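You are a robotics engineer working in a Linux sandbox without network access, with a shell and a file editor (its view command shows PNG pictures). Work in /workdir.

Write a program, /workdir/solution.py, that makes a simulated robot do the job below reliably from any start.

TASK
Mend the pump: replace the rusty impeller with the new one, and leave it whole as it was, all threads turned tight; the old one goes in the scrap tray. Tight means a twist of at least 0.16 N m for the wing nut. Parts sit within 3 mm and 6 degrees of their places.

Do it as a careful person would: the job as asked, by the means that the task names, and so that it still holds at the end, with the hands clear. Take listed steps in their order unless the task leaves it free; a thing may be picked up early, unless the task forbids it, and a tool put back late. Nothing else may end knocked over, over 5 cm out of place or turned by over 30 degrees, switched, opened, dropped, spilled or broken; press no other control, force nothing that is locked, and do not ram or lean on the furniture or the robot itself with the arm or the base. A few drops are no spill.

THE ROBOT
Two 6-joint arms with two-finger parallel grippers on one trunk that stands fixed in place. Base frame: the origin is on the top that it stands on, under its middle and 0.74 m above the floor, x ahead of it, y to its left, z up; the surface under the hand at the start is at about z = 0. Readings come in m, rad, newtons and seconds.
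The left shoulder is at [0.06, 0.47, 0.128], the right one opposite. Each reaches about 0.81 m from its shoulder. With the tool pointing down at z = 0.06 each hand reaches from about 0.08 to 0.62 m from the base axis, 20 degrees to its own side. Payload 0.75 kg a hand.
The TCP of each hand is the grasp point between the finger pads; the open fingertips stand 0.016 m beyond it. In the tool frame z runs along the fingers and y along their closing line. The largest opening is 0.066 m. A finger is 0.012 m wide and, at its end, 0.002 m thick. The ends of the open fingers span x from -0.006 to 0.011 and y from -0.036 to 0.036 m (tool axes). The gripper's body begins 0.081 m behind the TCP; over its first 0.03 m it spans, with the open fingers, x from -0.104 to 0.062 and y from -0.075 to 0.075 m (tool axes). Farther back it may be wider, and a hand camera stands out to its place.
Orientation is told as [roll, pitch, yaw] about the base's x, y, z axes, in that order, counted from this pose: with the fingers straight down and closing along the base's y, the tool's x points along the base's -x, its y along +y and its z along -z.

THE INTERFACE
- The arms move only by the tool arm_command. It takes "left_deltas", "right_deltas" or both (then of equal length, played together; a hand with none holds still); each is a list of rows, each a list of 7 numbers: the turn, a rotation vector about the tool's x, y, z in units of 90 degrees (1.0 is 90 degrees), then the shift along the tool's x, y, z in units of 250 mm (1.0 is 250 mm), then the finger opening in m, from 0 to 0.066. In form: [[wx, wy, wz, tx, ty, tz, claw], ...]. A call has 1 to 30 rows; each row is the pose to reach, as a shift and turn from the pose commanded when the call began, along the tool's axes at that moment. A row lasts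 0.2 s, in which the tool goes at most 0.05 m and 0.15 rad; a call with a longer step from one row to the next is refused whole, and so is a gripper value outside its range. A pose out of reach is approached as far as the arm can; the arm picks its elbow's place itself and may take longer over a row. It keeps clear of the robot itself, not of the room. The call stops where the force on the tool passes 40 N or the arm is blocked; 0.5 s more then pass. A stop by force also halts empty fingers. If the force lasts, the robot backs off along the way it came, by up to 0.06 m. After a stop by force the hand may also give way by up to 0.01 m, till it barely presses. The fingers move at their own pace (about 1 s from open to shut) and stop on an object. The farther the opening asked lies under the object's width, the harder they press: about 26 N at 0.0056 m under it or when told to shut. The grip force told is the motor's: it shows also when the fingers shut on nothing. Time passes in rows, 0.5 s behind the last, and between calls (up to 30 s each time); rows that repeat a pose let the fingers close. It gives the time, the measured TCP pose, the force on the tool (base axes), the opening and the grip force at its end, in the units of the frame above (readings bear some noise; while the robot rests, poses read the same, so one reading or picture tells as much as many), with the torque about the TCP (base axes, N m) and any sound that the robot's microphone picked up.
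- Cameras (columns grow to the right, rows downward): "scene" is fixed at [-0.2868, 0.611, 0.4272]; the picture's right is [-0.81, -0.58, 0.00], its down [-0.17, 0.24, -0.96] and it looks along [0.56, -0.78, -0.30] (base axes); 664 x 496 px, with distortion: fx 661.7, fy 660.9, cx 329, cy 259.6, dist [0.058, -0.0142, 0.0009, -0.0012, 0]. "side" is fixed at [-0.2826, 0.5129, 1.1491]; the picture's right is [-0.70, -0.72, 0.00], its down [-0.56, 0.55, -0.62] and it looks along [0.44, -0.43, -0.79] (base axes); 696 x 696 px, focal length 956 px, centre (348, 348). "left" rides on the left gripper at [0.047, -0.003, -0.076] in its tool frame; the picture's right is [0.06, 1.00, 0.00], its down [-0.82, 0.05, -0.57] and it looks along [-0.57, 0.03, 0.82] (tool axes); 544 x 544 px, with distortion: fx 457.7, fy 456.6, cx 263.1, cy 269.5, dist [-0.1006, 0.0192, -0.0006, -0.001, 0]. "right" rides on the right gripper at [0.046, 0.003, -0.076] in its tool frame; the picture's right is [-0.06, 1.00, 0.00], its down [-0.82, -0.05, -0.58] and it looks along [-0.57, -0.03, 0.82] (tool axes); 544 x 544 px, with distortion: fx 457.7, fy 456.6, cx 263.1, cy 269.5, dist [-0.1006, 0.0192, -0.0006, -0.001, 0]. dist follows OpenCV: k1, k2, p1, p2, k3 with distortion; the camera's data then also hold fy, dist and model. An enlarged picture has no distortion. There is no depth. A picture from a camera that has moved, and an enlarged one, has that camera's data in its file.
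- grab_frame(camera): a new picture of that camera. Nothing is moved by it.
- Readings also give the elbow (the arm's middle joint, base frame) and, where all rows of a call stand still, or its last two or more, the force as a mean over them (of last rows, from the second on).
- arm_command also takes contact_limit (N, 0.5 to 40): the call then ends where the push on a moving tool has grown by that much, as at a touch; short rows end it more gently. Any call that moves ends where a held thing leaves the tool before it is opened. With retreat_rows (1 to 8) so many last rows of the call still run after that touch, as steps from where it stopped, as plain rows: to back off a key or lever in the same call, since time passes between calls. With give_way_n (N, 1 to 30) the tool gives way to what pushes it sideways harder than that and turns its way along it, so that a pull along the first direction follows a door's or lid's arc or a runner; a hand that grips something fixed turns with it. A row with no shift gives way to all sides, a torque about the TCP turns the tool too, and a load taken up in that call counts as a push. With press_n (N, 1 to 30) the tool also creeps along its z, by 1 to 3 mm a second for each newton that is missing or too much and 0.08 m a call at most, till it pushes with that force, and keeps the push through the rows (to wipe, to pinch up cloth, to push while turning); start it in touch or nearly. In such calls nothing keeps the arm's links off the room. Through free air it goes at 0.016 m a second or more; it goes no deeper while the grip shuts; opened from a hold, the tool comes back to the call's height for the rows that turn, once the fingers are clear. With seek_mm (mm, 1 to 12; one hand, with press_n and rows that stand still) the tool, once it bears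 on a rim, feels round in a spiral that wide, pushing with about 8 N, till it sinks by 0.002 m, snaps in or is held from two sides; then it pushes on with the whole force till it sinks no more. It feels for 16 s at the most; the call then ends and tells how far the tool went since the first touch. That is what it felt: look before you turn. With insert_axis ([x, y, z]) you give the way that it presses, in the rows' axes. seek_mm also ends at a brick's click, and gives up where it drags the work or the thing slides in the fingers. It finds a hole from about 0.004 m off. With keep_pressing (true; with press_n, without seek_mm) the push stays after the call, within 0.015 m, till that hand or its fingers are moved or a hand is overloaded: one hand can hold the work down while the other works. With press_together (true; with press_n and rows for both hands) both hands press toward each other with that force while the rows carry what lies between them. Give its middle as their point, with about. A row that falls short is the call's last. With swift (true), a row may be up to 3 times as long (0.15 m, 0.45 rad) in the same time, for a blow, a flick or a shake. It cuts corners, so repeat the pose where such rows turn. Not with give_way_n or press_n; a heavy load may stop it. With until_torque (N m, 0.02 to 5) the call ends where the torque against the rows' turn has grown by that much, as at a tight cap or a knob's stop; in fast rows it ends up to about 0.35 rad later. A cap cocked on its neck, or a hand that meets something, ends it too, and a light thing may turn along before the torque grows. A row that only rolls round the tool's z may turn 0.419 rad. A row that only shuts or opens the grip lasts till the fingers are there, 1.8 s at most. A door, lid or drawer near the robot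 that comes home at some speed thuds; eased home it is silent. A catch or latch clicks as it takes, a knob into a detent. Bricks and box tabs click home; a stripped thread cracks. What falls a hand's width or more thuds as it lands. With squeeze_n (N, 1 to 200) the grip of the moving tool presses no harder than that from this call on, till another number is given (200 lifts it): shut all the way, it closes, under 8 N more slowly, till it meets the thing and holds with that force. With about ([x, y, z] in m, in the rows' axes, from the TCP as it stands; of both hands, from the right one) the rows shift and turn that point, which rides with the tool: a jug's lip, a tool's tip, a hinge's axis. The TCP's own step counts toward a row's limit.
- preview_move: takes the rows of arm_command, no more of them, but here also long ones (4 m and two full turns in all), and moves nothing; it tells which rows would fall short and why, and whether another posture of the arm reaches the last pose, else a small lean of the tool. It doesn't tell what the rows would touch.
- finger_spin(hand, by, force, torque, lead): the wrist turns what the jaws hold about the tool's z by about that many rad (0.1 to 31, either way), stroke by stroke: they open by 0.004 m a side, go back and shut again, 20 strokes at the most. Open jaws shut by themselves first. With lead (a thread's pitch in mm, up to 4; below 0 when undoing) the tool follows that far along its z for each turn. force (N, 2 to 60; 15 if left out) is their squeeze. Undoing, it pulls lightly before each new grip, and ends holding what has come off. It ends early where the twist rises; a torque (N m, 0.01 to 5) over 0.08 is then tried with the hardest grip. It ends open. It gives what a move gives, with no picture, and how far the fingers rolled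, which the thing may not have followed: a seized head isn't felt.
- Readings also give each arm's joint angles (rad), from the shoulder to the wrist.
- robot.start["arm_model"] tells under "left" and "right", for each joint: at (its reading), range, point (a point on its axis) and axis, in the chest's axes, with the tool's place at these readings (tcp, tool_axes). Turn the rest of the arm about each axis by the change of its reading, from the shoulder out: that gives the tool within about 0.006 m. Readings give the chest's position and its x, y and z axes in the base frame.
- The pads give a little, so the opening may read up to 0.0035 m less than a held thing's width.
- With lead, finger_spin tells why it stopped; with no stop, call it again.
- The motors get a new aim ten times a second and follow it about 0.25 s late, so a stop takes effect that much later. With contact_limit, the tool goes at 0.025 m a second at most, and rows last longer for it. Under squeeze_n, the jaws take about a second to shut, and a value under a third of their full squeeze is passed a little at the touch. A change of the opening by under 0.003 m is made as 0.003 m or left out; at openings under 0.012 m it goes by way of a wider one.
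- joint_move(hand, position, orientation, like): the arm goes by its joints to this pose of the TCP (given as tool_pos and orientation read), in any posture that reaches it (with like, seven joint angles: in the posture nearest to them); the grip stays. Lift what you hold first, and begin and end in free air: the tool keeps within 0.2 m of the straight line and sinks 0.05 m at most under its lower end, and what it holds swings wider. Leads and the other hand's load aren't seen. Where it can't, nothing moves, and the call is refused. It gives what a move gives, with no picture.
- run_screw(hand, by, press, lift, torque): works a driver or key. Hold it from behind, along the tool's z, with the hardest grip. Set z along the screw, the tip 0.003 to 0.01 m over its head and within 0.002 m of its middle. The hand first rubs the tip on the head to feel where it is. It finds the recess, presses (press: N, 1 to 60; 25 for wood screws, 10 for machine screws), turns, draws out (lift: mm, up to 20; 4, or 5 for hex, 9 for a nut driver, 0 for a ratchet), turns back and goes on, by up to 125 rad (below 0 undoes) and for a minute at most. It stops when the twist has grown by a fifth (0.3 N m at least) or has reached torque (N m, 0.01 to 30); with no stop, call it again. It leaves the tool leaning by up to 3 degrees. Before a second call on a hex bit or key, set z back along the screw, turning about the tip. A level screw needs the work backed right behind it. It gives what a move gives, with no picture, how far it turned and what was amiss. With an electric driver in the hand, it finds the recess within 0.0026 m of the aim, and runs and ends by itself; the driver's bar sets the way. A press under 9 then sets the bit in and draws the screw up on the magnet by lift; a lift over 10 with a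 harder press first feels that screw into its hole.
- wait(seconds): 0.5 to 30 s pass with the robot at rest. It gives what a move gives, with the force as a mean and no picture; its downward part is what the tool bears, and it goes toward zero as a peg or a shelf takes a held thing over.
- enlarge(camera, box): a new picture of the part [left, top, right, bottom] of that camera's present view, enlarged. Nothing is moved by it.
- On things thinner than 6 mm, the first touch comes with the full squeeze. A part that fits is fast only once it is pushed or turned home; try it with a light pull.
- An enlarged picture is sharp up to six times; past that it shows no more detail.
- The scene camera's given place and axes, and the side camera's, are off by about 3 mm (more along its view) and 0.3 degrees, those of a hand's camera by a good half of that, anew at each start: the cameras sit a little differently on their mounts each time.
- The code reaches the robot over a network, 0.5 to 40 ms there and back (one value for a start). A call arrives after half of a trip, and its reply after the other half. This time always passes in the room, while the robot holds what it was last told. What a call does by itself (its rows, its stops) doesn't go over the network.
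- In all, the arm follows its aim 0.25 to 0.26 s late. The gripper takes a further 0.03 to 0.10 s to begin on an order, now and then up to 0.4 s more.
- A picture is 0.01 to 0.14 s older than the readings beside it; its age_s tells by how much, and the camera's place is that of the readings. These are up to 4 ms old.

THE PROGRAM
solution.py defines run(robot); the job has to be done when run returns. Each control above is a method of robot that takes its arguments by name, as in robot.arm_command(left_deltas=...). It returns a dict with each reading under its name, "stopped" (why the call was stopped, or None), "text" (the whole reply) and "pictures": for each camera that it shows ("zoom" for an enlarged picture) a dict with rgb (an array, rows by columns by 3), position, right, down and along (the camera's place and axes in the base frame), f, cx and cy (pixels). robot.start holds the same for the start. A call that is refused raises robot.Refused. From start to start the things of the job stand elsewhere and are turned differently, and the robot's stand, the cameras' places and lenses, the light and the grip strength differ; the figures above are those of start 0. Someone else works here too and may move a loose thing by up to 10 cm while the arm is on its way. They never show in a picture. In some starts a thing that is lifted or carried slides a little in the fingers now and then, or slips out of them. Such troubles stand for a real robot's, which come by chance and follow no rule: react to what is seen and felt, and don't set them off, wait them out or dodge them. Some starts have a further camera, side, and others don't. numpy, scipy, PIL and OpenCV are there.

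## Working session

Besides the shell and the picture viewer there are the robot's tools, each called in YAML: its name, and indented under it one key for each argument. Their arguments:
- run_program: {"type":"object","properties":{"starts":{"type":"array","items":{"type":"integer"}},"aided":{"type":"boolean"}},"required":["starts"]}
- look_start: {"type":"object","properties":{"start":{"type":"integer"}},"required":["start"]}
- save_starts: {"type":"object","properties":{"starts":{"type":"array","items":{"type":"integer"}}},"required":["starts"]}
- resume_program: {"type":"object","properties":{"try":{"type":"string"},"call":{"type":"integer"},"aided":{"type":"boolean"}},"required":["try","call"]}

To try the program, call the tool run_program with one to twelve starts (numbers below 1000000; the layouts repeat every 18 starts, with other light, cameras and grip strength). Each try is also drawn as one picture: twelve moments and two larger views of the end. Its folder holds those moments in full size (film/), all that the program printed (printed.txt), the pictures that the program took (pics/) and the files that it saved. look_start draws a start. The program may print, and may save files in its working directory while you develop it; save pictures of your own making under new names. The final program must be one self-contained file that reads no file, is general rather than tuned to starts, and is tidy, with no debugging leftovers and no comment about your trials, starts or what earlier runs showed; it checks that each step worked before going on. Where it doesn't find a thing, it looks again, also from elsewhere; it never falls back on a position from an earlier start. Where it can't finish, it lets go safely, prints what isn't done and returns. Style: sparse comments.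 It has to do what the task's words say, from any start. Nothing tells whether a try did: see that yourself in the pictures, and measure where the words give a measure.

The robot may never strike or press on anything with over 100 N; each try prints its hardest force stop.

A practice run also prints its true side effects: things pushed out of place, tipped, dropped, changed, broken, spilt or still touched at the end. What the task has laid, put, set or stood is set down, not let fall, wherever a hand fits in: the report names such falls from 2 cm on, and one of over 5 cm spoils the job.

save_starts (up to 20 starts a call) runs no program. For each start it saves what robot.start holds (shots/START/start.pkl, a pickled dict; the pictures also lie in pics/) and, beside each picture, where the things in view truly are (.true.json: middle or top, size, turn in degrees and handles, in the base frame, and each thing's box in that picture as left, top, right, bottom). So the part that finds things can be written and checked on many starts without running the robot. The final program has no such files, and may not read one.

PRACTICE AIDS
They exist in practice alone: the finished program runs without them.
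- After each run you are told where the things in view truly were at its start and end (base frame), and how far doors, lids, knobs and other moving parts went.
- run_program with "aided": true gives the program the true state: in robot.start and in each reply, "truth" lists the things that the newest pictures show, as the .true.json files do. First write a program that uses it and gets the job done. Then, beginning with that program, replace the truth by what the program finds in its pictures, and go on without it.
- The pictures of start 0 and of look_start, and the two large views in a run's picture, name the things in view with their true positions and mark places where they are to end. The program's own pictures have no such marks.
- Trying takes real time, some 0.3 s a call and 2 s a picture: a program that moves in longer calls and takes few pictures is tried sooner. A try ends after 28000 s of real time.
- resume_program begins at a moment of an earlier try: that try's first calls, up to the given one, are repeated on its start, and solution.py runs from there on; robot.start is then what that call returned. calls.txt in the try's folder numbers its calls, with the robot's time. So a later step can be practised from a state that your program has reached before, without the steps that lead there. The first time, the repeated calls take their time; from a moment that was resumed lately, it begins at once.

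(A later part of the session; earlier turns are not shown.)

```bash
cd /workdir && cat src/g_hand.py
```

```text
# ---------------------------------------------------------------- finding, picking up, setting down

class Handling(Bench):
    # Spreads of a part's pose: on the table; in the fingers, as gripped and after sliding (tool axes).
    STANDING = [.01, .01, .0012, .004, .004, 1]
    GRIPPED = [.0015, .0007, .002, .015, .015, .2]
    SLID = [.003, .0007, .005, .03, .15, .2]

    def __init__(self, robot):
        super().__init__(robot)
        self.tray = Part("scrap tray", TRAY, "red", .03)
        self.sides = itertools.cycle((-0.3, -1.3, 0.5))

    def in_tray(self, point):
        return self.tray.pose is not None and np.all(np.abs(carry(inv(self.tray.pose), point)[:2]) < (0.055, 0.045))

    def floor(self, part, place):
        """This place, at the height of what a part stands on there."""
        on_plate = np.all(np.abs(carry(inv(self.pump), place)[:2]) < (0.056, 0.062))
        return np.r_[place[:2], 0.006 * on_plate + 0.004 * (part is not self.tray and self.in_tray(place))]

    def hints(self, views, part):
        """Places where the part's colour shows, the likeliest first."""
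        places = self.open_table()
        places = places[(np.linalg.norm(places, axis=1) > 0.07) & (np.linalg.norm(places[:, :2] - self.pump[:2, 3], axis=1) > 0.048)]
        found = likely_places(views, part.colour, part.body, part.around, places, 4, 0.3)
        if part.pose is not None:
            found.sort(key=lambda f: max(np.linalg.norm(f[1][:2] - part.pose[:2, 3]) - 0.11, 0) - 0.2 * f[0])
        return [place for _, place in found]

    def arm_for(self, point, wanted=None):
        for arm in [wanted or self.nearest(point)] + self.arms:
            if self.reaches(arm, point):
                return arm
        return self.nearest(point)

    def recognise(self, view, part, place, reach):
        """The part's pose, if it shows within reach of this place."""
        best = None
        if place[2] < 0.05:
            fit = locate(view, part.model, upright(self.floor(part, place)), (reach, reach, 0), self.STANDING, np.pi)
            note("inspect", part.name, fit, upright(place))
            best = fit if fit.score > part.model.plain and fit.share > 0.4 else None
        if part.dropped:
            fits = locate_anyhow(view, part.model, place + [0, 0, 0.5 * part.top], reach + 0.3 * part.radius)
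            fit = max((f for f in fits if self.credible(view, part, f)), key=lambda f: f.evidence, default=None)
            note("anyhow", part.name, *((fit, upright(place)) if fit else ()))
            if fit and (best is None or fit.evidence > 1.2 * best.evidence):
                best = fit
        return best and best.pose

    def credible(self, view, part, fit):
        """Whether a fit is plain to see, has the part's colour, and rests on something."""
        points = carry(fit.pose, part.model.points[::10])
        return (fit.score > part.model.plain and fit.share > 0.5 and points[:, 2].min() > -0.004
                and min(points[:, 2].min(), self.clearance(points, part).min()) < 0.006
                and view.shows(view.colour(part.colour), carry(fit.pose, part.body)).mean() > 0.25)

    def spot(self, view, part, place):
        """The part's pose, at this place or else where its colour shows nearby."""
        pose = self.recognise(view, part, place, 0.06 if place[2] > 0.05 and part.fallen else 0.01)
        if pose is None:
            for hint in self.hints([view], part):
                if pose is None and np.linalg.norm(hint[:2] - place[:2]) < 0.14:
                    pose = self.recognise(view, part, hint, 0.012 + 0.3 * part.radius)
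        return pose

    def inspect(self, part, place, wanted=None):
        """Look for the part from close above this place; from two sides if it lies askew. Gives the arm that saw it."""
        before = part.pose, part.fallen
        for again in range(4):
            point = place + [0, 0, part.height]
            arm = self.arm_for(point, wanted)
            yaw = next(self.sides) * arm.sign if part.dropped else self.best_yaw(arm, point, part.opening, part)
            view = self.watch(arm, point, min(place[2] + 0.05 + 1.2 * part.radius, 0.21), yaw, part)
            pose = self.spot(view, part, place)
            if pose is None:
                break
            self.keep(part, pose)
            off = np.linalg.norm(part.foot[:2] - place[:2])
            if (again and off < 0.006) if part.askew else off < 0.02:
                return arm
            place = part.foot
        if before[1]:
            part.pose, part.fallen = before
        return None

    @staticmethod
    def keep(part, pose):
        """Note where a part lies; if it stands upright, in the like turn that is nearest to the last known."""
        was = 0 if part.pose is None else heading(part.pose)
        part.pose, part.fallen = pose, False
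        if not part.askew:
            part.pose = upright(pose[:3, 3], was + wrap(heading(pose) - was, part.model.period))

    def guesses(self, part, wanted):
        """Where to look: where it was, on the pump, where its colour shows from above, and so all over the table."""
        stations = [(arm, np.array([x, y * arm.sign, 0]), -0.8) for arm in self.arms for x, y in ((.17, .1), (.2, .3), (.4, .3), (.4, .1))]
        if part.pose is not None:
            place = part.pose[:3, 3] * [1, 1, 0]
            away = np.linalg.norm(place[:2] - self.pump[:2, 3])
            if not part.fallen or away > 0.06:
                yield place if part.fallen else part.foot
            if part.fallen and away < 0.16:
                yield self.pump[:3, 3]
            stations = [(self.arm_for(place, wanted), place, yaw) for yaw in (0, -1.5)] + stations
        for arm, point, yaw in stations:
            yield from self.hints([self.watch(arm, point, 0.2, yaw * arm.sign, part)], part)[:2]

    def find(self, part, wanted=None):
        tried = []
        for place in self.guesses(part, wanted):
            if all(np.linalg.norm(place - old) > 0.015 for old in tried[1:]):
                tried.append(place)
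                arm = self.inspect(part, place, wanted)
                if arm:
                    return arm
        raise Trouble(f"the {part.name} was not found")

    def close_on(self, arm, part, yaw):
        """Bring the open fingers down round the part, and shut them."""
        above = pointing_down(part.pose[:3, 3] + [0, 0, part.top + 0.024], yaw)
        self.travel(arm, above)
        arm.grip(part.opening)
        arm.settle(above, 1.2 * MM, 3 * MM, tries=4)
        if not part.seated:
            fit = locate(self.look(arm, part), part.model, part.pose, (.004, .004, 0), self.STANDING, 0.1)
            note("last look", part.name, fit, part.pose)
            if fit.score < 0.8 * part.model.plain:
                raise Trouble(f"the {part.name} is no longer where it was")
            self.keep(part, fit.pose)
        goal = pointing_down(part.pose[:3, 3] + [0, 0, part.height], yaw)
        if not arm.move(goal, step=0.008):
            raise Trouble(f"the fingers were stopped above the {part.name}")
        arm.settle(goal, 0.7 * MM, 1 * MM, tries=6)
        self.shut(arm, part)

    def shut(self, arm, part, across=None):
        opening, width = arm.opening, arm.grip(0)
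        note("shut", part.name, width)
        if abs(width - (across or part.width)) > (0.005 if across else 0.0025):
            arm.grip(opening)
            raise Trouble(f"the fingers missed the {part.name}")
        arm.held, part.arm, part.grip = part, arm, inv(arm.pose) @ part.pose
        if not across:
            part.grip[1, 3] = 0

    def let_go(self, arm, rise=0.04):
        arm.bear()
        part = arm.held
        part.pose, part.arm, arm.held = arm.pose @ part.grip, None, None
        arm.grip(part.opening)
        if rise:
            arm.move(lift(arm.pose, rise), step=0.012)

    def check_grip(self, arm):
        """See how the part sits in the fingers now. Gives the picture, and whether the part showed."""
        part, view, tool = arm.held, arm.look(), arm.pose
        prior = view.blockers.pop()[1]
        axes = np.kron(np.eye(2), np.abs(tool[:3, :3]))
        firm = locate(view, part.model, prior, (.002, .002, 0), axes @ self.GRIPPED, 0.25)
        slid = locate(view, part.model, prior, (.004, .004, .008), axes @ self.SLID, 0.25)
        fit = slid if slid.score > 1.15 * firm.score else firm
        note("grip" if fit is firm else "grip SLID %.2f" % firm.score, part.name, fit, prior)
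        shows = fit.score > 0.8 * part.model.plain
        if shows:
            part.grip = inv(tool) @ fit.pose
        view.blockers.append((part.model, tool @ part.grip))
        return view, shows

    def pick_up(self, part, wanted=None):
        for _ in range(5):
            arm = self.find(part, wanted)
            point = part.pose[:3, 3] + [0, 0, part.height]
            turns = (heading(part.pose), np.pi) if part.model is NUT else ()
            yaw = self.best_yaw(arm, point, part.opening, part, *turns)
            room = np.hstack(self.room(part, pointing_down(point, yaw), part.opening, part.width)).min()
            note("room", room)
            if part.askew or room < 0 and part.dropped:
                self.set_right(part)
            else:
                self.close_on(arm, part, yaw)
                arm.move(lift(arm.pose, 0.02), step=0.01)
                self.check_grip(arm)
                return arm
        raise Trouble(f"the {part.name} does not stay upright")

    def hover(self, arm, point, rise):
        """Hold the part upright above this point. Gives its pose once it stands there, and a picture."""
        part = arm.held
        yaw = self.best_yaw(arm, point + [0, 0, part.height], part.opening, part)
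        pose = upright(point, yaw + heading(pointing_down((0, 0, 0)) @ part.grip))
        self.travel(arm, lift(pose @ inv(part.grip), rise))
        return pose, self.check_grip(arm)[0]

    def set_down(self, arm, pose):
        part = arm.held
        goal = pose @ inv(part.grip)
        arm.move(lift(goal, 0.006), lift(goal, -0.002), step=0.006)
        for _ in range(8):
            if arm.bear(-6)[2] > -0.6 * MM:
                break
        note("set down", part.name, gap(arm.pose, goal))
        if arm.pose[2, 3] > goal[2, 3] + 0.008:
            raise Trouble(f"something lies under the {part.name}")
        self.let_go(arm, part.top + 0.012)
        part.pose, part.dropped = upright((*part.pose[:2, 3], pose[2, 3]), heading(part.pose)), False

    def put_aside(self, arm, arms=None):
        spot = self.free_spot(arm.held, arms or [arm])
        self.shunned.append(spot)
        self.set_down(arm, self.hover(arm, spot, 0.025)[0])
        self.shunned.pop()

    def fetch(self, part, arm):
        """Get the part into this hand, by way of the table if only the other one reaches it."""
        for _ in range(4):
            holder = part.arm or self.pick_up(part, arm)
            if holder is arm:
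                return
            self.put_aside(holder, self.arms)
        raise Trouble(f"the {part.name} is out of reach")

    def recover(self):
        """Let go of whatever is fast to the pump or held awry, and lift the hand clear."""
        arm = self.working
        if arm and arm.held and arm.held.seated:
            self.let_go(arm)
        elif arm:
            arm.move(lift(arm.pose, np.clip(0.2 - arm.pose[2, 3], 0, 0.04)), step=0.01)
            arm.jump(arm.pose)
            if arm.held and arm.held.awry:
                self.stand_up(arm)

    # ------------------------------------------------------------ parts that have tumbled

    @staticmethod
    def holds(part):
        """Ways to grip a part where it lies, with the hand not too far from upright: tool pose in the part's axes, width."""
        for point, line, width in PINCHES[part.model]:
            for flip, pitch, depth in itertools.product((0, np.pi), np.arange(36) * 10 * DEG, (8, 12)):
                hold = frame(point, swing(unit(Y + 1e-6), line) @ rot(pitch * Y) @ rot(flip * Z)) @ frame((-3.5 * MM, 0, -depth * MM))
                if (part.pose @ hold)[2, 2] < -0.55:
                    x, y, z = carry(inv(hold), part.model.points).T / MM
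                    out = np.abs(y) - width / MM / 2
                    swept = (z < 18) & (np.abs(x - 0.08 * (z + 28)) < 11 - 0.27 * z) & (out > 1.5) & (out < 16 - 0.47 * z)
                    if not swept.any() and z.min() > -45:
                        yield hold, width

    @staticmethod
    def uprights(part, grip):
        """Which ways may be up, in the tool's axes, when the part is set down from this grip, and how it then leans; least first."""
        ups = np.vstack([lathe([(np.sin(a), -np.cos(a))], n=int(36 * np.sin(a)) + 1)[0] for a in np.arange(0, 86, 5) * DEG])
        table = (carry(grip, part.model.vertices[::3]) @ ups.T).min(0)
        ups = ups[((GRIPPER @ ups.T).min(0) > table + 0.008) & ((finger_points(0.05) @ ups.T).min(0) > table)]
        leans = np.arccos(np.clip(ups @ grip[:3, 2], -1, 1))
        return ups[np.argsort(leans)], np.sort(leans)

    def plan_pinch(self, part):
        """The arm, grip, width and opening that leave the hand room and let it stand the part up best."""
        plans = []
        for hold, width in self.holds(part):
            goal, leans = part.pose @ hold, self.uprights(part, inv(hold))[1]
            tried = sum(np.exp(-np.linalg.norm(gap(goal, M) / ([0.03] * 3 + [0.3] * 3))) for M in part.pinched)
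            for slack, risk in ((0.014, 0), (0.008, 0.5)):
                opening = np.clip(width + slack, 0.013, 0.066)
                fingers, body = self.room(part, goal, opening, width)
                ahead = self.clearance(carry(goal @ frame((0, 0, -0.04)), GRIPPER), part)
                low = [carry(goal, points)[:, 2].min() for points in (finger_points(opening), GRIPPER)]
                if len(leans) and low[0] > -0.001 and min(low[1], body.min(), ahead.min()) > 0.006 and fingers.min() > -0.008:
                    cost = 4 * max(leans[0] - 0.3, 0) + lean(goal @ frame(R=DOWN)) + 3 * tried + risk + 0.5 * (width < 0.005)
                    cost += 0.3 * np.exp(-np.r_[fingers, body - 0.006] / 0.003).sum()
                    plans += [(cost + self.stretch(arm, goal) + 0.2 * abs(arm.yaw(goal) - arm.middle), arm, hold, width, opening)
                              for arm in self.arms]
        for cost, arm, hold, width, opening in sorted(plans, key=lambda plan: plan[0])[:400]:
            if all(arm.posture(lift(part.pose @ hold @ frame((0, 0, -back)), rise)) is not None for back, rise in ((0, 0), (.04, .02))):
                note("plan", cost, arm.side, width, opening, (part.pose @ hold)[:3, 2] * MM, self.uprights(part, inv(hold))[1][0] / DEG)
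                return arm, hold, width, opening
        raise Trouble(f"the {part.name} lies where no hand gets hold of it")

    def set_right(self, part):
        """Take a part that lies askew or hemmed in, with the hand tilted as needed, and stand it up in a free place."""
        arm, hold, width, opening = self.plan_pinch(part)
        goal = part.pose @ hold
        part.pinched.append(goal)
        self.travel(arm, goal @ frame((0, 0, -0.04)))
        arm.grip(opening)
        arm.settle(goal @ frame((0, 0, -0.03)), 1.2 * MM, 3 * MM, tries=4)
        fit = locate(self.look(arm, part), part.model, part.pose, (.006, .006, .005), [.005] * 3 + [.06] * 3, 0.1)
        note("last look", part.name, fit, part.pose)
        part.pose, part.fallen = fit.pose, True
        if fit.score < 0.8 * part.model.plain:
            raise Trouble(f"the {part.name} does not lie as it seemed to")
        goal[:3, 3] = carry(fit.pose, hold[:3, 3])
        arm.move(goal, step=0.008)
        arm.settle(goal, 0.8 * MM, 1 * MM, tries=6)
        if carry(goal, finger_points(width))[:, 2].min() < 0.004:
            arm.sink(goal)
            arm.bear(over=goal)
        self.shut(arm, part, width)
        part.fallen, part.awry = False, True
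        arm.move(lift(arm.pose, 0.03), step=0.005)
        self.stand_up(arm)

    def stand_pose(self, arm, spot):
        """A pose of the hand in which the held part touches the table at this spot, as nearly upright as can be."""
        part = arm.held
        for up in self.uprights(part, part.grip)[0][::2]:
            for yaw in sorted(np.arange(-120, 121, 20) * DEG, key=abs):
                M = upright((0, 0, 0), arm.middle + yaw) @ frame(R=swing(DOWN @ up, [0, 0, 1]) @ DOWN)
                points = carry(M @ part.grip, part.model.vertices)
                M[:3, 3] = spot - [*points.mean(0)[:2], points[:, 2].min()]
                way = [M, lift(M, 0.05), M @ frame((0, 0, -0.045))]
                if self.clearance(np.array([carry(W, hand_points(0.066)) for W in way])).min() > 0.015:
                    if all(arm.posture(W) is not None for W in way):
                        return M
        self.shunned.append(spot)
        raise Trouble(f"no room to stand the {part.name} up")

    def stand_up(self, arm):
        """Set down a part that is held awry; it settles the rest of the way by itself."""
        part, spot = arm.held, self.free_spot(arm.held, [arm], 0.15)
        goal = self.stand_pose(arm, spot)
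        self.travel(arm, lift(goal, 0.02))
        arm.move(goal, step=0.006)
        arm.settle(goal, 3 * MM, 1.5 * MM, tries=3)
        note("stand up", part.name, gap(arm.pose, goal), lean(goal @ part.grip) / DEG, goal[:3, 2] * MM)
        part.pose, part.awry, part.arm, arm.held = upright(spot), False, None, None
        arm.grip(0.066)
        arm.move(arm.pose @ frame((0, 0, -0.045)), step=0.008)
        part.fallen = True
```

```bash
cd /workdir && cat src/h_job.py src/i_run.py
```

```text
# ---------------------------------------------------------------- the job

class Job(Handling):
    PITCH = 1.25 * MM
    TIGHT = 0.5  # N m as read, which includes the wrist's own friction
    ON_VANES = 26.5 * MM

    def __init__(self, robot):
        super().__init__(robot)
        self.nuts = [Part(f"{side} wing nut", NUT, "grey", .018, .0157, .048) for side in ("left", "right")]
        self.cover = Part("cover", COVER, "grey", .029, .0291, .05)
        self.old = Part("rusty impeller", IMPELLER, "rust", .029, .0173, .034)
        self.new = Part("new impeller", IMPELLER, "brass", .029, .0175)
        self.parts = self.nuts + [self.cover, self.old, self.new, self.tray]

    def prepare(self):
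        views = self.survey()
        for part, y, z in zip(self.parts, (STUD, -STUD, 0, 0), (.102, .102, .092, .08)):
            part.pose = part.seat = self.pump @ frame((0, y, z - MIDDLE))
            part.seated = True
        self.new.seat = self.old.seat
        for part in (self.tray, self.new):
            part.pose = next((upright(place) for place in self.hints(views, part)), None)
        for arm in self.arms:
            self.calibrate(arm)

    def fitter(self, part):
        """The arm whose shoulder is nearer to the part's seat."""
        return min(self.arms, key=lambda arm: self.stretch(arm, part.seat))

    def handy(self, part, arm):
        """This arm, unless the part's seat is a long stretch for it."""
        fitter = self.fitter(part)
        return arm if self.stretch(arm, part.seat) < max(self.stretch(fitter, part.seat), 0.52) + 0.02 else fitter

    def look_at_seat(self, arm, part, rise):
        """The part's pose on its seat, where it may stand up to rise higher or lower than thought."""
        for yaw in (-0.3, -1.2):
            view = self.watch(arm, part.pose[:3, 3] + [0, 0, 0.01], part.pose[2, 3] + 0.055 + 0.6 * part.radius, yaw * arm.sign, part)
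            if part.model is not IMPELLER:
                del view.blockers[1:]
            prior = upright((*part.seat[:2, 3], part.pose[2, 3]))
            fit = locate(view, part.model, prior, (.001, .001, rise), [.0007, .0007, rise, .03, .03, 1], np.pi)
            note("seat", part.name, fit, part.seat)
            if fit.score > 0.8 * part.model.plain:
                return fit.pose
        if part.pose[2, 3] > part.seat[2, 3] + 0.005:
            part.seated, part.fallen, part.dropped = False, True, True
        raise Trouble(f"the {part.name} does not show on its seat")

    # ------------------------------------------------------------ wing nuts

    def nut_pose(self, nut, yaw):
        return upright(nut.seat[:3, 3] + [0, 0, max(nut.turns, 0) * self.PITCH], yaw)

    def take_hold(self, arm, nut):
        yaw = arm.middle + wrap(heading(self.look_at_seat(arm, nut, 0.002)) - arm.middle, np.pi)
        nut.pose = self.nut_pose(nut, yaw)
        self.close_on(arm, nut, yaw)

    def stroke(self, arm, nut, way, **options):
        """Turn the nut to the end of the wrist's half turn; way is 1 to undo, -1 to tighten. False if a twist ends it."""
        start = arm.yaw()
        free = arm.roll(start - arm.middle - way * np.pi / 2, **options)
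        nut.turns += (arm.yaw() - start) / (2 * np.pi)
        nut.pose = self.nut_pose(nut, arm.yaw())
        return free

    def regrip(self, arm, nut, way):
        yaw = arm.yaw() - way * np.pi
        self.let_go(arm, 0)
        nut.pose = self.nut_pose(nut, yaw)
        arm.roll(way * np.pi)
        arm.settle(pointing_down(nut.pose[:3, 3] + [0, 0, nut.height], yaw), 0.8 * MM, 1 * MM, tries=3)
        self.shut(arm, nut)

    @staticmethod
    def is_caught(arm):
        """A light pull on the nut."""
        rise = arm.bear(11, rows=3)[2]
        note("pull", rise)
        if rise < 2.5 * MM:
            arm.bear()
        return rise < 2.5 * MM

    def undo(self, nut):
        arm = self.fitter(nut)
        self.take_hold(arm, nut)
        while nut.turns < 12:
            self.stroke(arm, nut, 1)
            if nut.turns > 4.4 and not self.is_caught(arm):
                nut.seated, nut.thread = False, nut.turns
                note("turns", nut.turns)
                arm.move(lift(arm.pose, 0.015), step=0.006)
                self.check_grip(arm)
                return
            self.regrip(arm, nut, 1)
        raise Trouble(f"the {nut.name} does not come off")

    def start_nut(self, nut):
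        arm = self.bring(nut)
        seat = nut.seat @ upright((0, 0, 0), arm.middle + np.pi / 2 - heading(nut.seat @ inv(nut.grip)))
        goal = self.offer(arm, nut, COVERED_PUMP, seat, 0.0122)
        arm.sink(goal)
        note("on stud", gap(arm.pose, goal))
        arm.bear(-5, over=goal)
        nut.seated, nut.turns = True, nut.thread
        self.stroke(arm, nut, -1)
        if not self.is_caught(arm):
            nut.seated = False
            raise Trouble(f"the {nut.name} does not catch")
        return arm

    def is_tight(self, arm):
        """Twist on, step by step. True once the nut stands a twist well over the one asked for."""
        for _ in range(9):
            arm.send([arm.command @ upright((0, 0, 0), 0.04)] * 3)
            twist = arm.read("torque")[2]
            note("twist", twist, heading(arm.pose) / DEG)
            if twist > self.TIGHT:
                return True
        return False

    def screw_on(self, nut):
        if nut.seated:
            arm = self.fitter(nut)
            self.take_hold(arm, nut)
        else:
            arm = self.start_nut(nut)
            self.regrip(arm, nut, -1)
        for _ in range(30):
            if self.stroke(arm, nut, -1, step=0.4 if nut.turns > 2.5 else 0.2, until_torque=0.25):
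                self.regrip(arm, nut, -1)
            elif self.is_tight(arm):
                break
        else:
            raise Trouble(f"the {nut.name} does not get tight")
        note("tight at", nut.turns)
        self.let_go(arm)
        if nut.turns > 1.8:
            self.undo(nut)
            raise Trouble(f"the {nut.name} jams before it is down")
        nut.turns, nut.pose = 0.0, upright(nut.seat[:3, 3], heading(nut.pose))

    # ------------------------------------------------------------ putting parts on

    def bring(self, part):
        """Get the part into a hand that works well at its seat."""
        holder = part.arm or self.pick_up(part, self.fitter(part))
        arm = self.handy(part, holder)
        self.fetch(part, arm)
        return arm

    @staticmethod
    def like_seat(part, yaw):
        """Of the seat's like turns, the one that brings the hand nearest to this heading."""
        turn = yaw - heading(part.seat @ inv(part.grip))
        return part.seat @ upright((0, 0, 0), turn - wrap(turn, part.model.period))

    def line_up(self, arm, part, pump, seat, height):
        """Hold the part this high over its seat, by eye. Gives the hand's pose with the part seated."""
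        self.travel(arm, lift(seat @ inv(part.grip), height))
        for _ in range(3):
            view, shows = self.check_grip(arm)
            held = inv(part.grip)
            note("held", held[:3, 3], lean(DOWN @ held[:3, :3]))
            if not shows or lean(DOWN @ held[:3, :3]) > 0.1 or np.linalg.norm(held[:2, 3]) > 0.0035 or held[2, 3] > part.height + 0.008:
                self.put_aside(arm)
                raise Trouble(f"the {part.name} sits badly in the fingers")
            fit = Fit(view, pump, self.pump, self.pump, [.001] * 3 + [.004] * 3)
            note("pump", "pump", fit, self.pump)
            goal = (fit.pose if fit.score > 0.25 else self.pump) @ inv(self.pump) @ seat @ held
            miss = gap(lift(goal, height), arm.pose)
            arm.settle(lift(goal, height), 0.5 * MM, tries=8)
            if np.abs(miss * [1, 1, 0.5, .03, .03, .03]).max() < 1.5 * MM:
                break
        return goal

    def offer(self, arm, part, pump, seat, tip):
        """Start the part on its studs or shaft, which it meets tip above its seat; feel round if it rests on them."""
        goal = self.line_up(arm, part, pump, seat, tip + 0.0035)
        for x, y in ((0, 0), (0, 0), (1, 0), (-1, 0), (0, 1), (0, -1)):
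            aim = nudge(goal, np.array([1.2 * x, 1.2 * y, tip / MM - 4, 0, 0, 0]) * MM)
            for _ in range(2):
                arm.settle(aim, 0.5 * MM, 1.5 * MM, tries=3)
                note("enter", part.name, gap(arm.pose, goal), arm.read("contact_force"))
                if arm.pose[2, 3] < goal[2, 3] + tip - 2 * MM and np.linalg.norm(gap(arm.pose, goal)[:2]) < 2.5 * MM:
                    return goal
        raise Trouble(f"the {part.name} does not go on")

    # ------------------------------------------------------------ cover

    def uncover(self, cover):
        arm = self.fitter(cover)
        self.close_on(arm, cover, self.best_yaw(arm, cover.seat[:3, 3] + [0, 0, cover.height], cover.opening))
        cover.seated = False
        arm.move(lift(arm.pose, 0.035), step=0.005)
        self.check_grip(arm)

    def fit_cover(self):
        cover = self.cover
        arm = self.bring(cover)
        awkward = abs(arm.yaw(cover.seat @ inv(cover.grip)) - arm.middle) > 2
        seat = self.like_seat(cover, -0.3 * arm.sign) if awkward else cover.seat
        goal = self.offer(arm, cover, OPEN_PUMP, seat, 0.0183)
        arm.move(lift(goal, 0.002), step=0.004)
        height = arm.sink(goal) - goal[2, 3]
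        note("cover", height, gap(arm.pose, goal))
        if height > 1.8 * MM:
            raise Trouble("the cover does not go down on the housing")
        self.let_go(arm)
        cover.pose, cover.seated = seat, True

    # ------------------------------------------------------------ impellers

    def impeller_height(self, arm, part):
        height = self.look_at_seat(arm, part, 0.008)[2, 3] - part.seat[2, 3]
        part.pose = lift(part.seat, height)
        return height

    def set_right(self, part):
        off = gap(part.pose, part.seat)
        if part.model is IMPELLER and np.linalg.norm(off[:2]) < 2.5 * MM and off[2] < 15 * MM and lean(part.pose) < 5 * DEG:
            part.seated, part.dropped = True, False
            raise Trouble(f"the {part.name} has slid onto the shaft")
        super().set_right(part)

    def work_loose(self, arm, over, rise):
        """Rock the impeller from side to side under a light pull, which walks it up a tight shaft. True once it is off."""
        start, pull, shove = arm.pose[2, 3], 5.0, 8.0
        for side in (1, -1) * 14:
            gain = arm.exert(arm.level(over) @ frame(R=rot([0.065 * side, 0, 0])), shove * side * over[:3, 1] + [0, 0, pull])[2]
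            pull = np.clip(pull + np.clip(0.5 - gain / MM, -1, 0.4), 2, 14)
            shove *= np.clip(24 / (np.linalg.norm(arm.read("contact_force")[:2]) + 1), 0.9, 1.03)
            if arm.pose[2, 3] - start > rise:
                break
        note("rocked", arm.pose[2, 3] - start, gap(arm.pose, over), pull, shove)
        for _ in range(8):
            if arm.pose[2, 3] > over[2, 3] + 0.024:
                return True
            if arm.bear(max(pull, 7) + 3, over=over)[2] < 1.5 * MM:
                break
        return False

    def extract(self, old):
        arm = self.handy(old, self.arm_for(self.tray.pose[:3, 3]))
        away = old.seat[:2, 3] - arm.points[0, :2]
        over = pointing_down(old.seat[:3, 3] + [0, 0, old.height], np.arctan2(away[1], away[0]) + arm.sign * np.pi / 2)
        height = self.impeller_height(arm, old)
        self.travel(arm, lift(over, height + 0.03))
        arm.grip(0.026)
        arm.settle(lift(over, height + 0.03), 1 * MM, 3 * MM, tries=4)
        arm.move(lift(over, height + 0.002), step=0.008)
        for _ in range(20):
            height = arm.sink(over) - old.seat[2, 3] - self.ON_VANES
            note("impeller at", height)
            old.pose = lift(old.seat, height)
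            self.shut(arm, old)
            if self.work_loose(arm, over, 5.5 * MM if height < 9 * MM else 9 * MM):
                old.seated = False
                old.grip[2, 3] += 2 * MM
                arm.move(lift(over, 0.035), step=0.006)
                self.check_grip(arm)
                return
            arm.bear(over=over)
            old.arm = arm.held = None
            arm.grip(0.026)
        raise Trouble("the rusty impeller does not come off")

    def scrap(self):
        old, tray = self.old, self.tray
        if old.seated:
            self.extract(old)
        for _ in range(5):
            if old.arm is None:
                self.find(old, self.find(tray))
                if self.in_tray(old.foot) and not old.dropped:
                    return
            arm = self.arm_for(tray.pose[:3, 3])
            self.fetch(old, arm)
            if self.find(tray, arm) is arm:
                pose, view = self.hover(arm, self.floor(old, tray.pose[:3, 3]), 0.035)
                fit = locate(view, TRAY, tray.pose, (.004, .004, 0), self.STANDING, 0.05)
                note("tray", tray.name, fit, tray.pose)
                if fit.score > TRAY.plain:
                    self.set_down(arm, pose)
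        raise Trouble("the rusty impeller is not in the scrap tray")

    @staticmethod
    def push_on(arm, goal):
        """Push the impeller down its shaft, harder while it does not give, then with a wiggle. Gives the height it ends at."""
        push, stalls, lowest, forces = 8.0, 0, arm.pose[2, 3] - goal[2, 3], []
        for side in (1, -1) * 30:
            entering = lowest > 13.5 * MM
            wiggle = np.array([0, 0, 0.03 * stalls] if entering else [0.015 * min(stalls, 4), 0, 0]) * side
            arm.exert(arm.level(goal) @ frame(R=rot(wiggle)), (0, 0, -push))
            forces.append(arm.read("contact_force")[2])
            off = gap(arm.pose, goal)
            if np.linalg.norm(off[:2]) > 3.5 * MM:
                return np.inf
            if arm.stopped:
                push, stalls = push - 5, stalls + 1
            elif off[2] < lowest - 0.3 * MM:
                lowest, stalls = off[2], stalls * (not entering) // 2
            elif max(forces[-2:]) < (17 if entering else 28) and push < 36:
                push += 3
            else:
                stalls += 1
            if stalls > (0 if lowest < 1.2 * MM else 7):
                break
        note("pushed", off, push, forces[-1], stalls)
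        return lowest

    def fit_impeller(self):
        new, arm = self.new, self.fitter(self.new)
        if not new.seated:
            arm = self.bring(new)
            goal = self.offer(arm, new, OPEN_PUMP, self.like_seat(new, -0.3 * arm.sign), 0.0186)
            if self.push_on(arm, goal) > 11 * MM:
                raise Trouble("the new impeller does not go down the shaft")
            new.seated = True
            self.let_go(arm)
        for _ in range(3):
            if self.impeller_height(arm, new) < 1.4 * MM:
                return
            self.close_on(arm, new, -0.3 * arm.sign)
            self.push_on(arm, new.seat @ inv(new.grip))
            self.let_go(arm)
        raise Trouble("the new impeller does not go home")

    # ------------------------------------------------------------ the order of things

    def take_off(self, part, unseat):
        if part.seated:
            unseat(part)
        if part.arm or part.dropped:
            self.put_aside(part.arm or self.pick_up(part))

    def clear_hands(self):
        for arm in self.arms:
            if arm.held:
                self.put_aside(arm)
            self.park(arm)

    def steps(self):
        return [("find the pump", self.prepare),
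                *[(f"find the {part.name}", self.find, part) for part in (self.new, self.tray)],
                *[(f"take off the {nut.name}", self.take_off, nut, self.undo) for nut in self.nuts],
                ("take off the cover", self.take_off, self.cover, self.uncover),
                ("put the rusty impeller in the scrap tray", self.scrap),
                ("fit the new impeller", self.fit_impeller),
                ("fit the cover", self.fit_cover),
                *[(f"screw on the {nut.name}", self.screw_on, nut) for nut in self.nuts],
                *[(f"check that the {nut.name} is tight", self.screw_on, nut) for nut in self.nuts],
                ("check the scrap tray", self.scrap)]

    def attempt(self, name, step, *arguments, tries=7):
        for k in range(tries):
            try:
                if k:
                    self.recover()
                step(*arguments)
                return True
            except (Trouble, self.link.robot.Refused) as trouble:
                print(f"While trying to {name}: {trouble}")
        return False


def run(robot):
    job = Job(robot)
    steps = job.steps()
    while steps and job.attempt(*steps[0]):
        steps.pop(0)
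    if steps:
        job.attempt("let go", job.recover, tries=2)
    if not job.attempt("clear the hands", job.clear_hands, tries=3):
        steps.append(("clear the hands",))
    print("Not done: " + "; ".join(step[0] for step in steps) if steps else "The pump is mended.")
```

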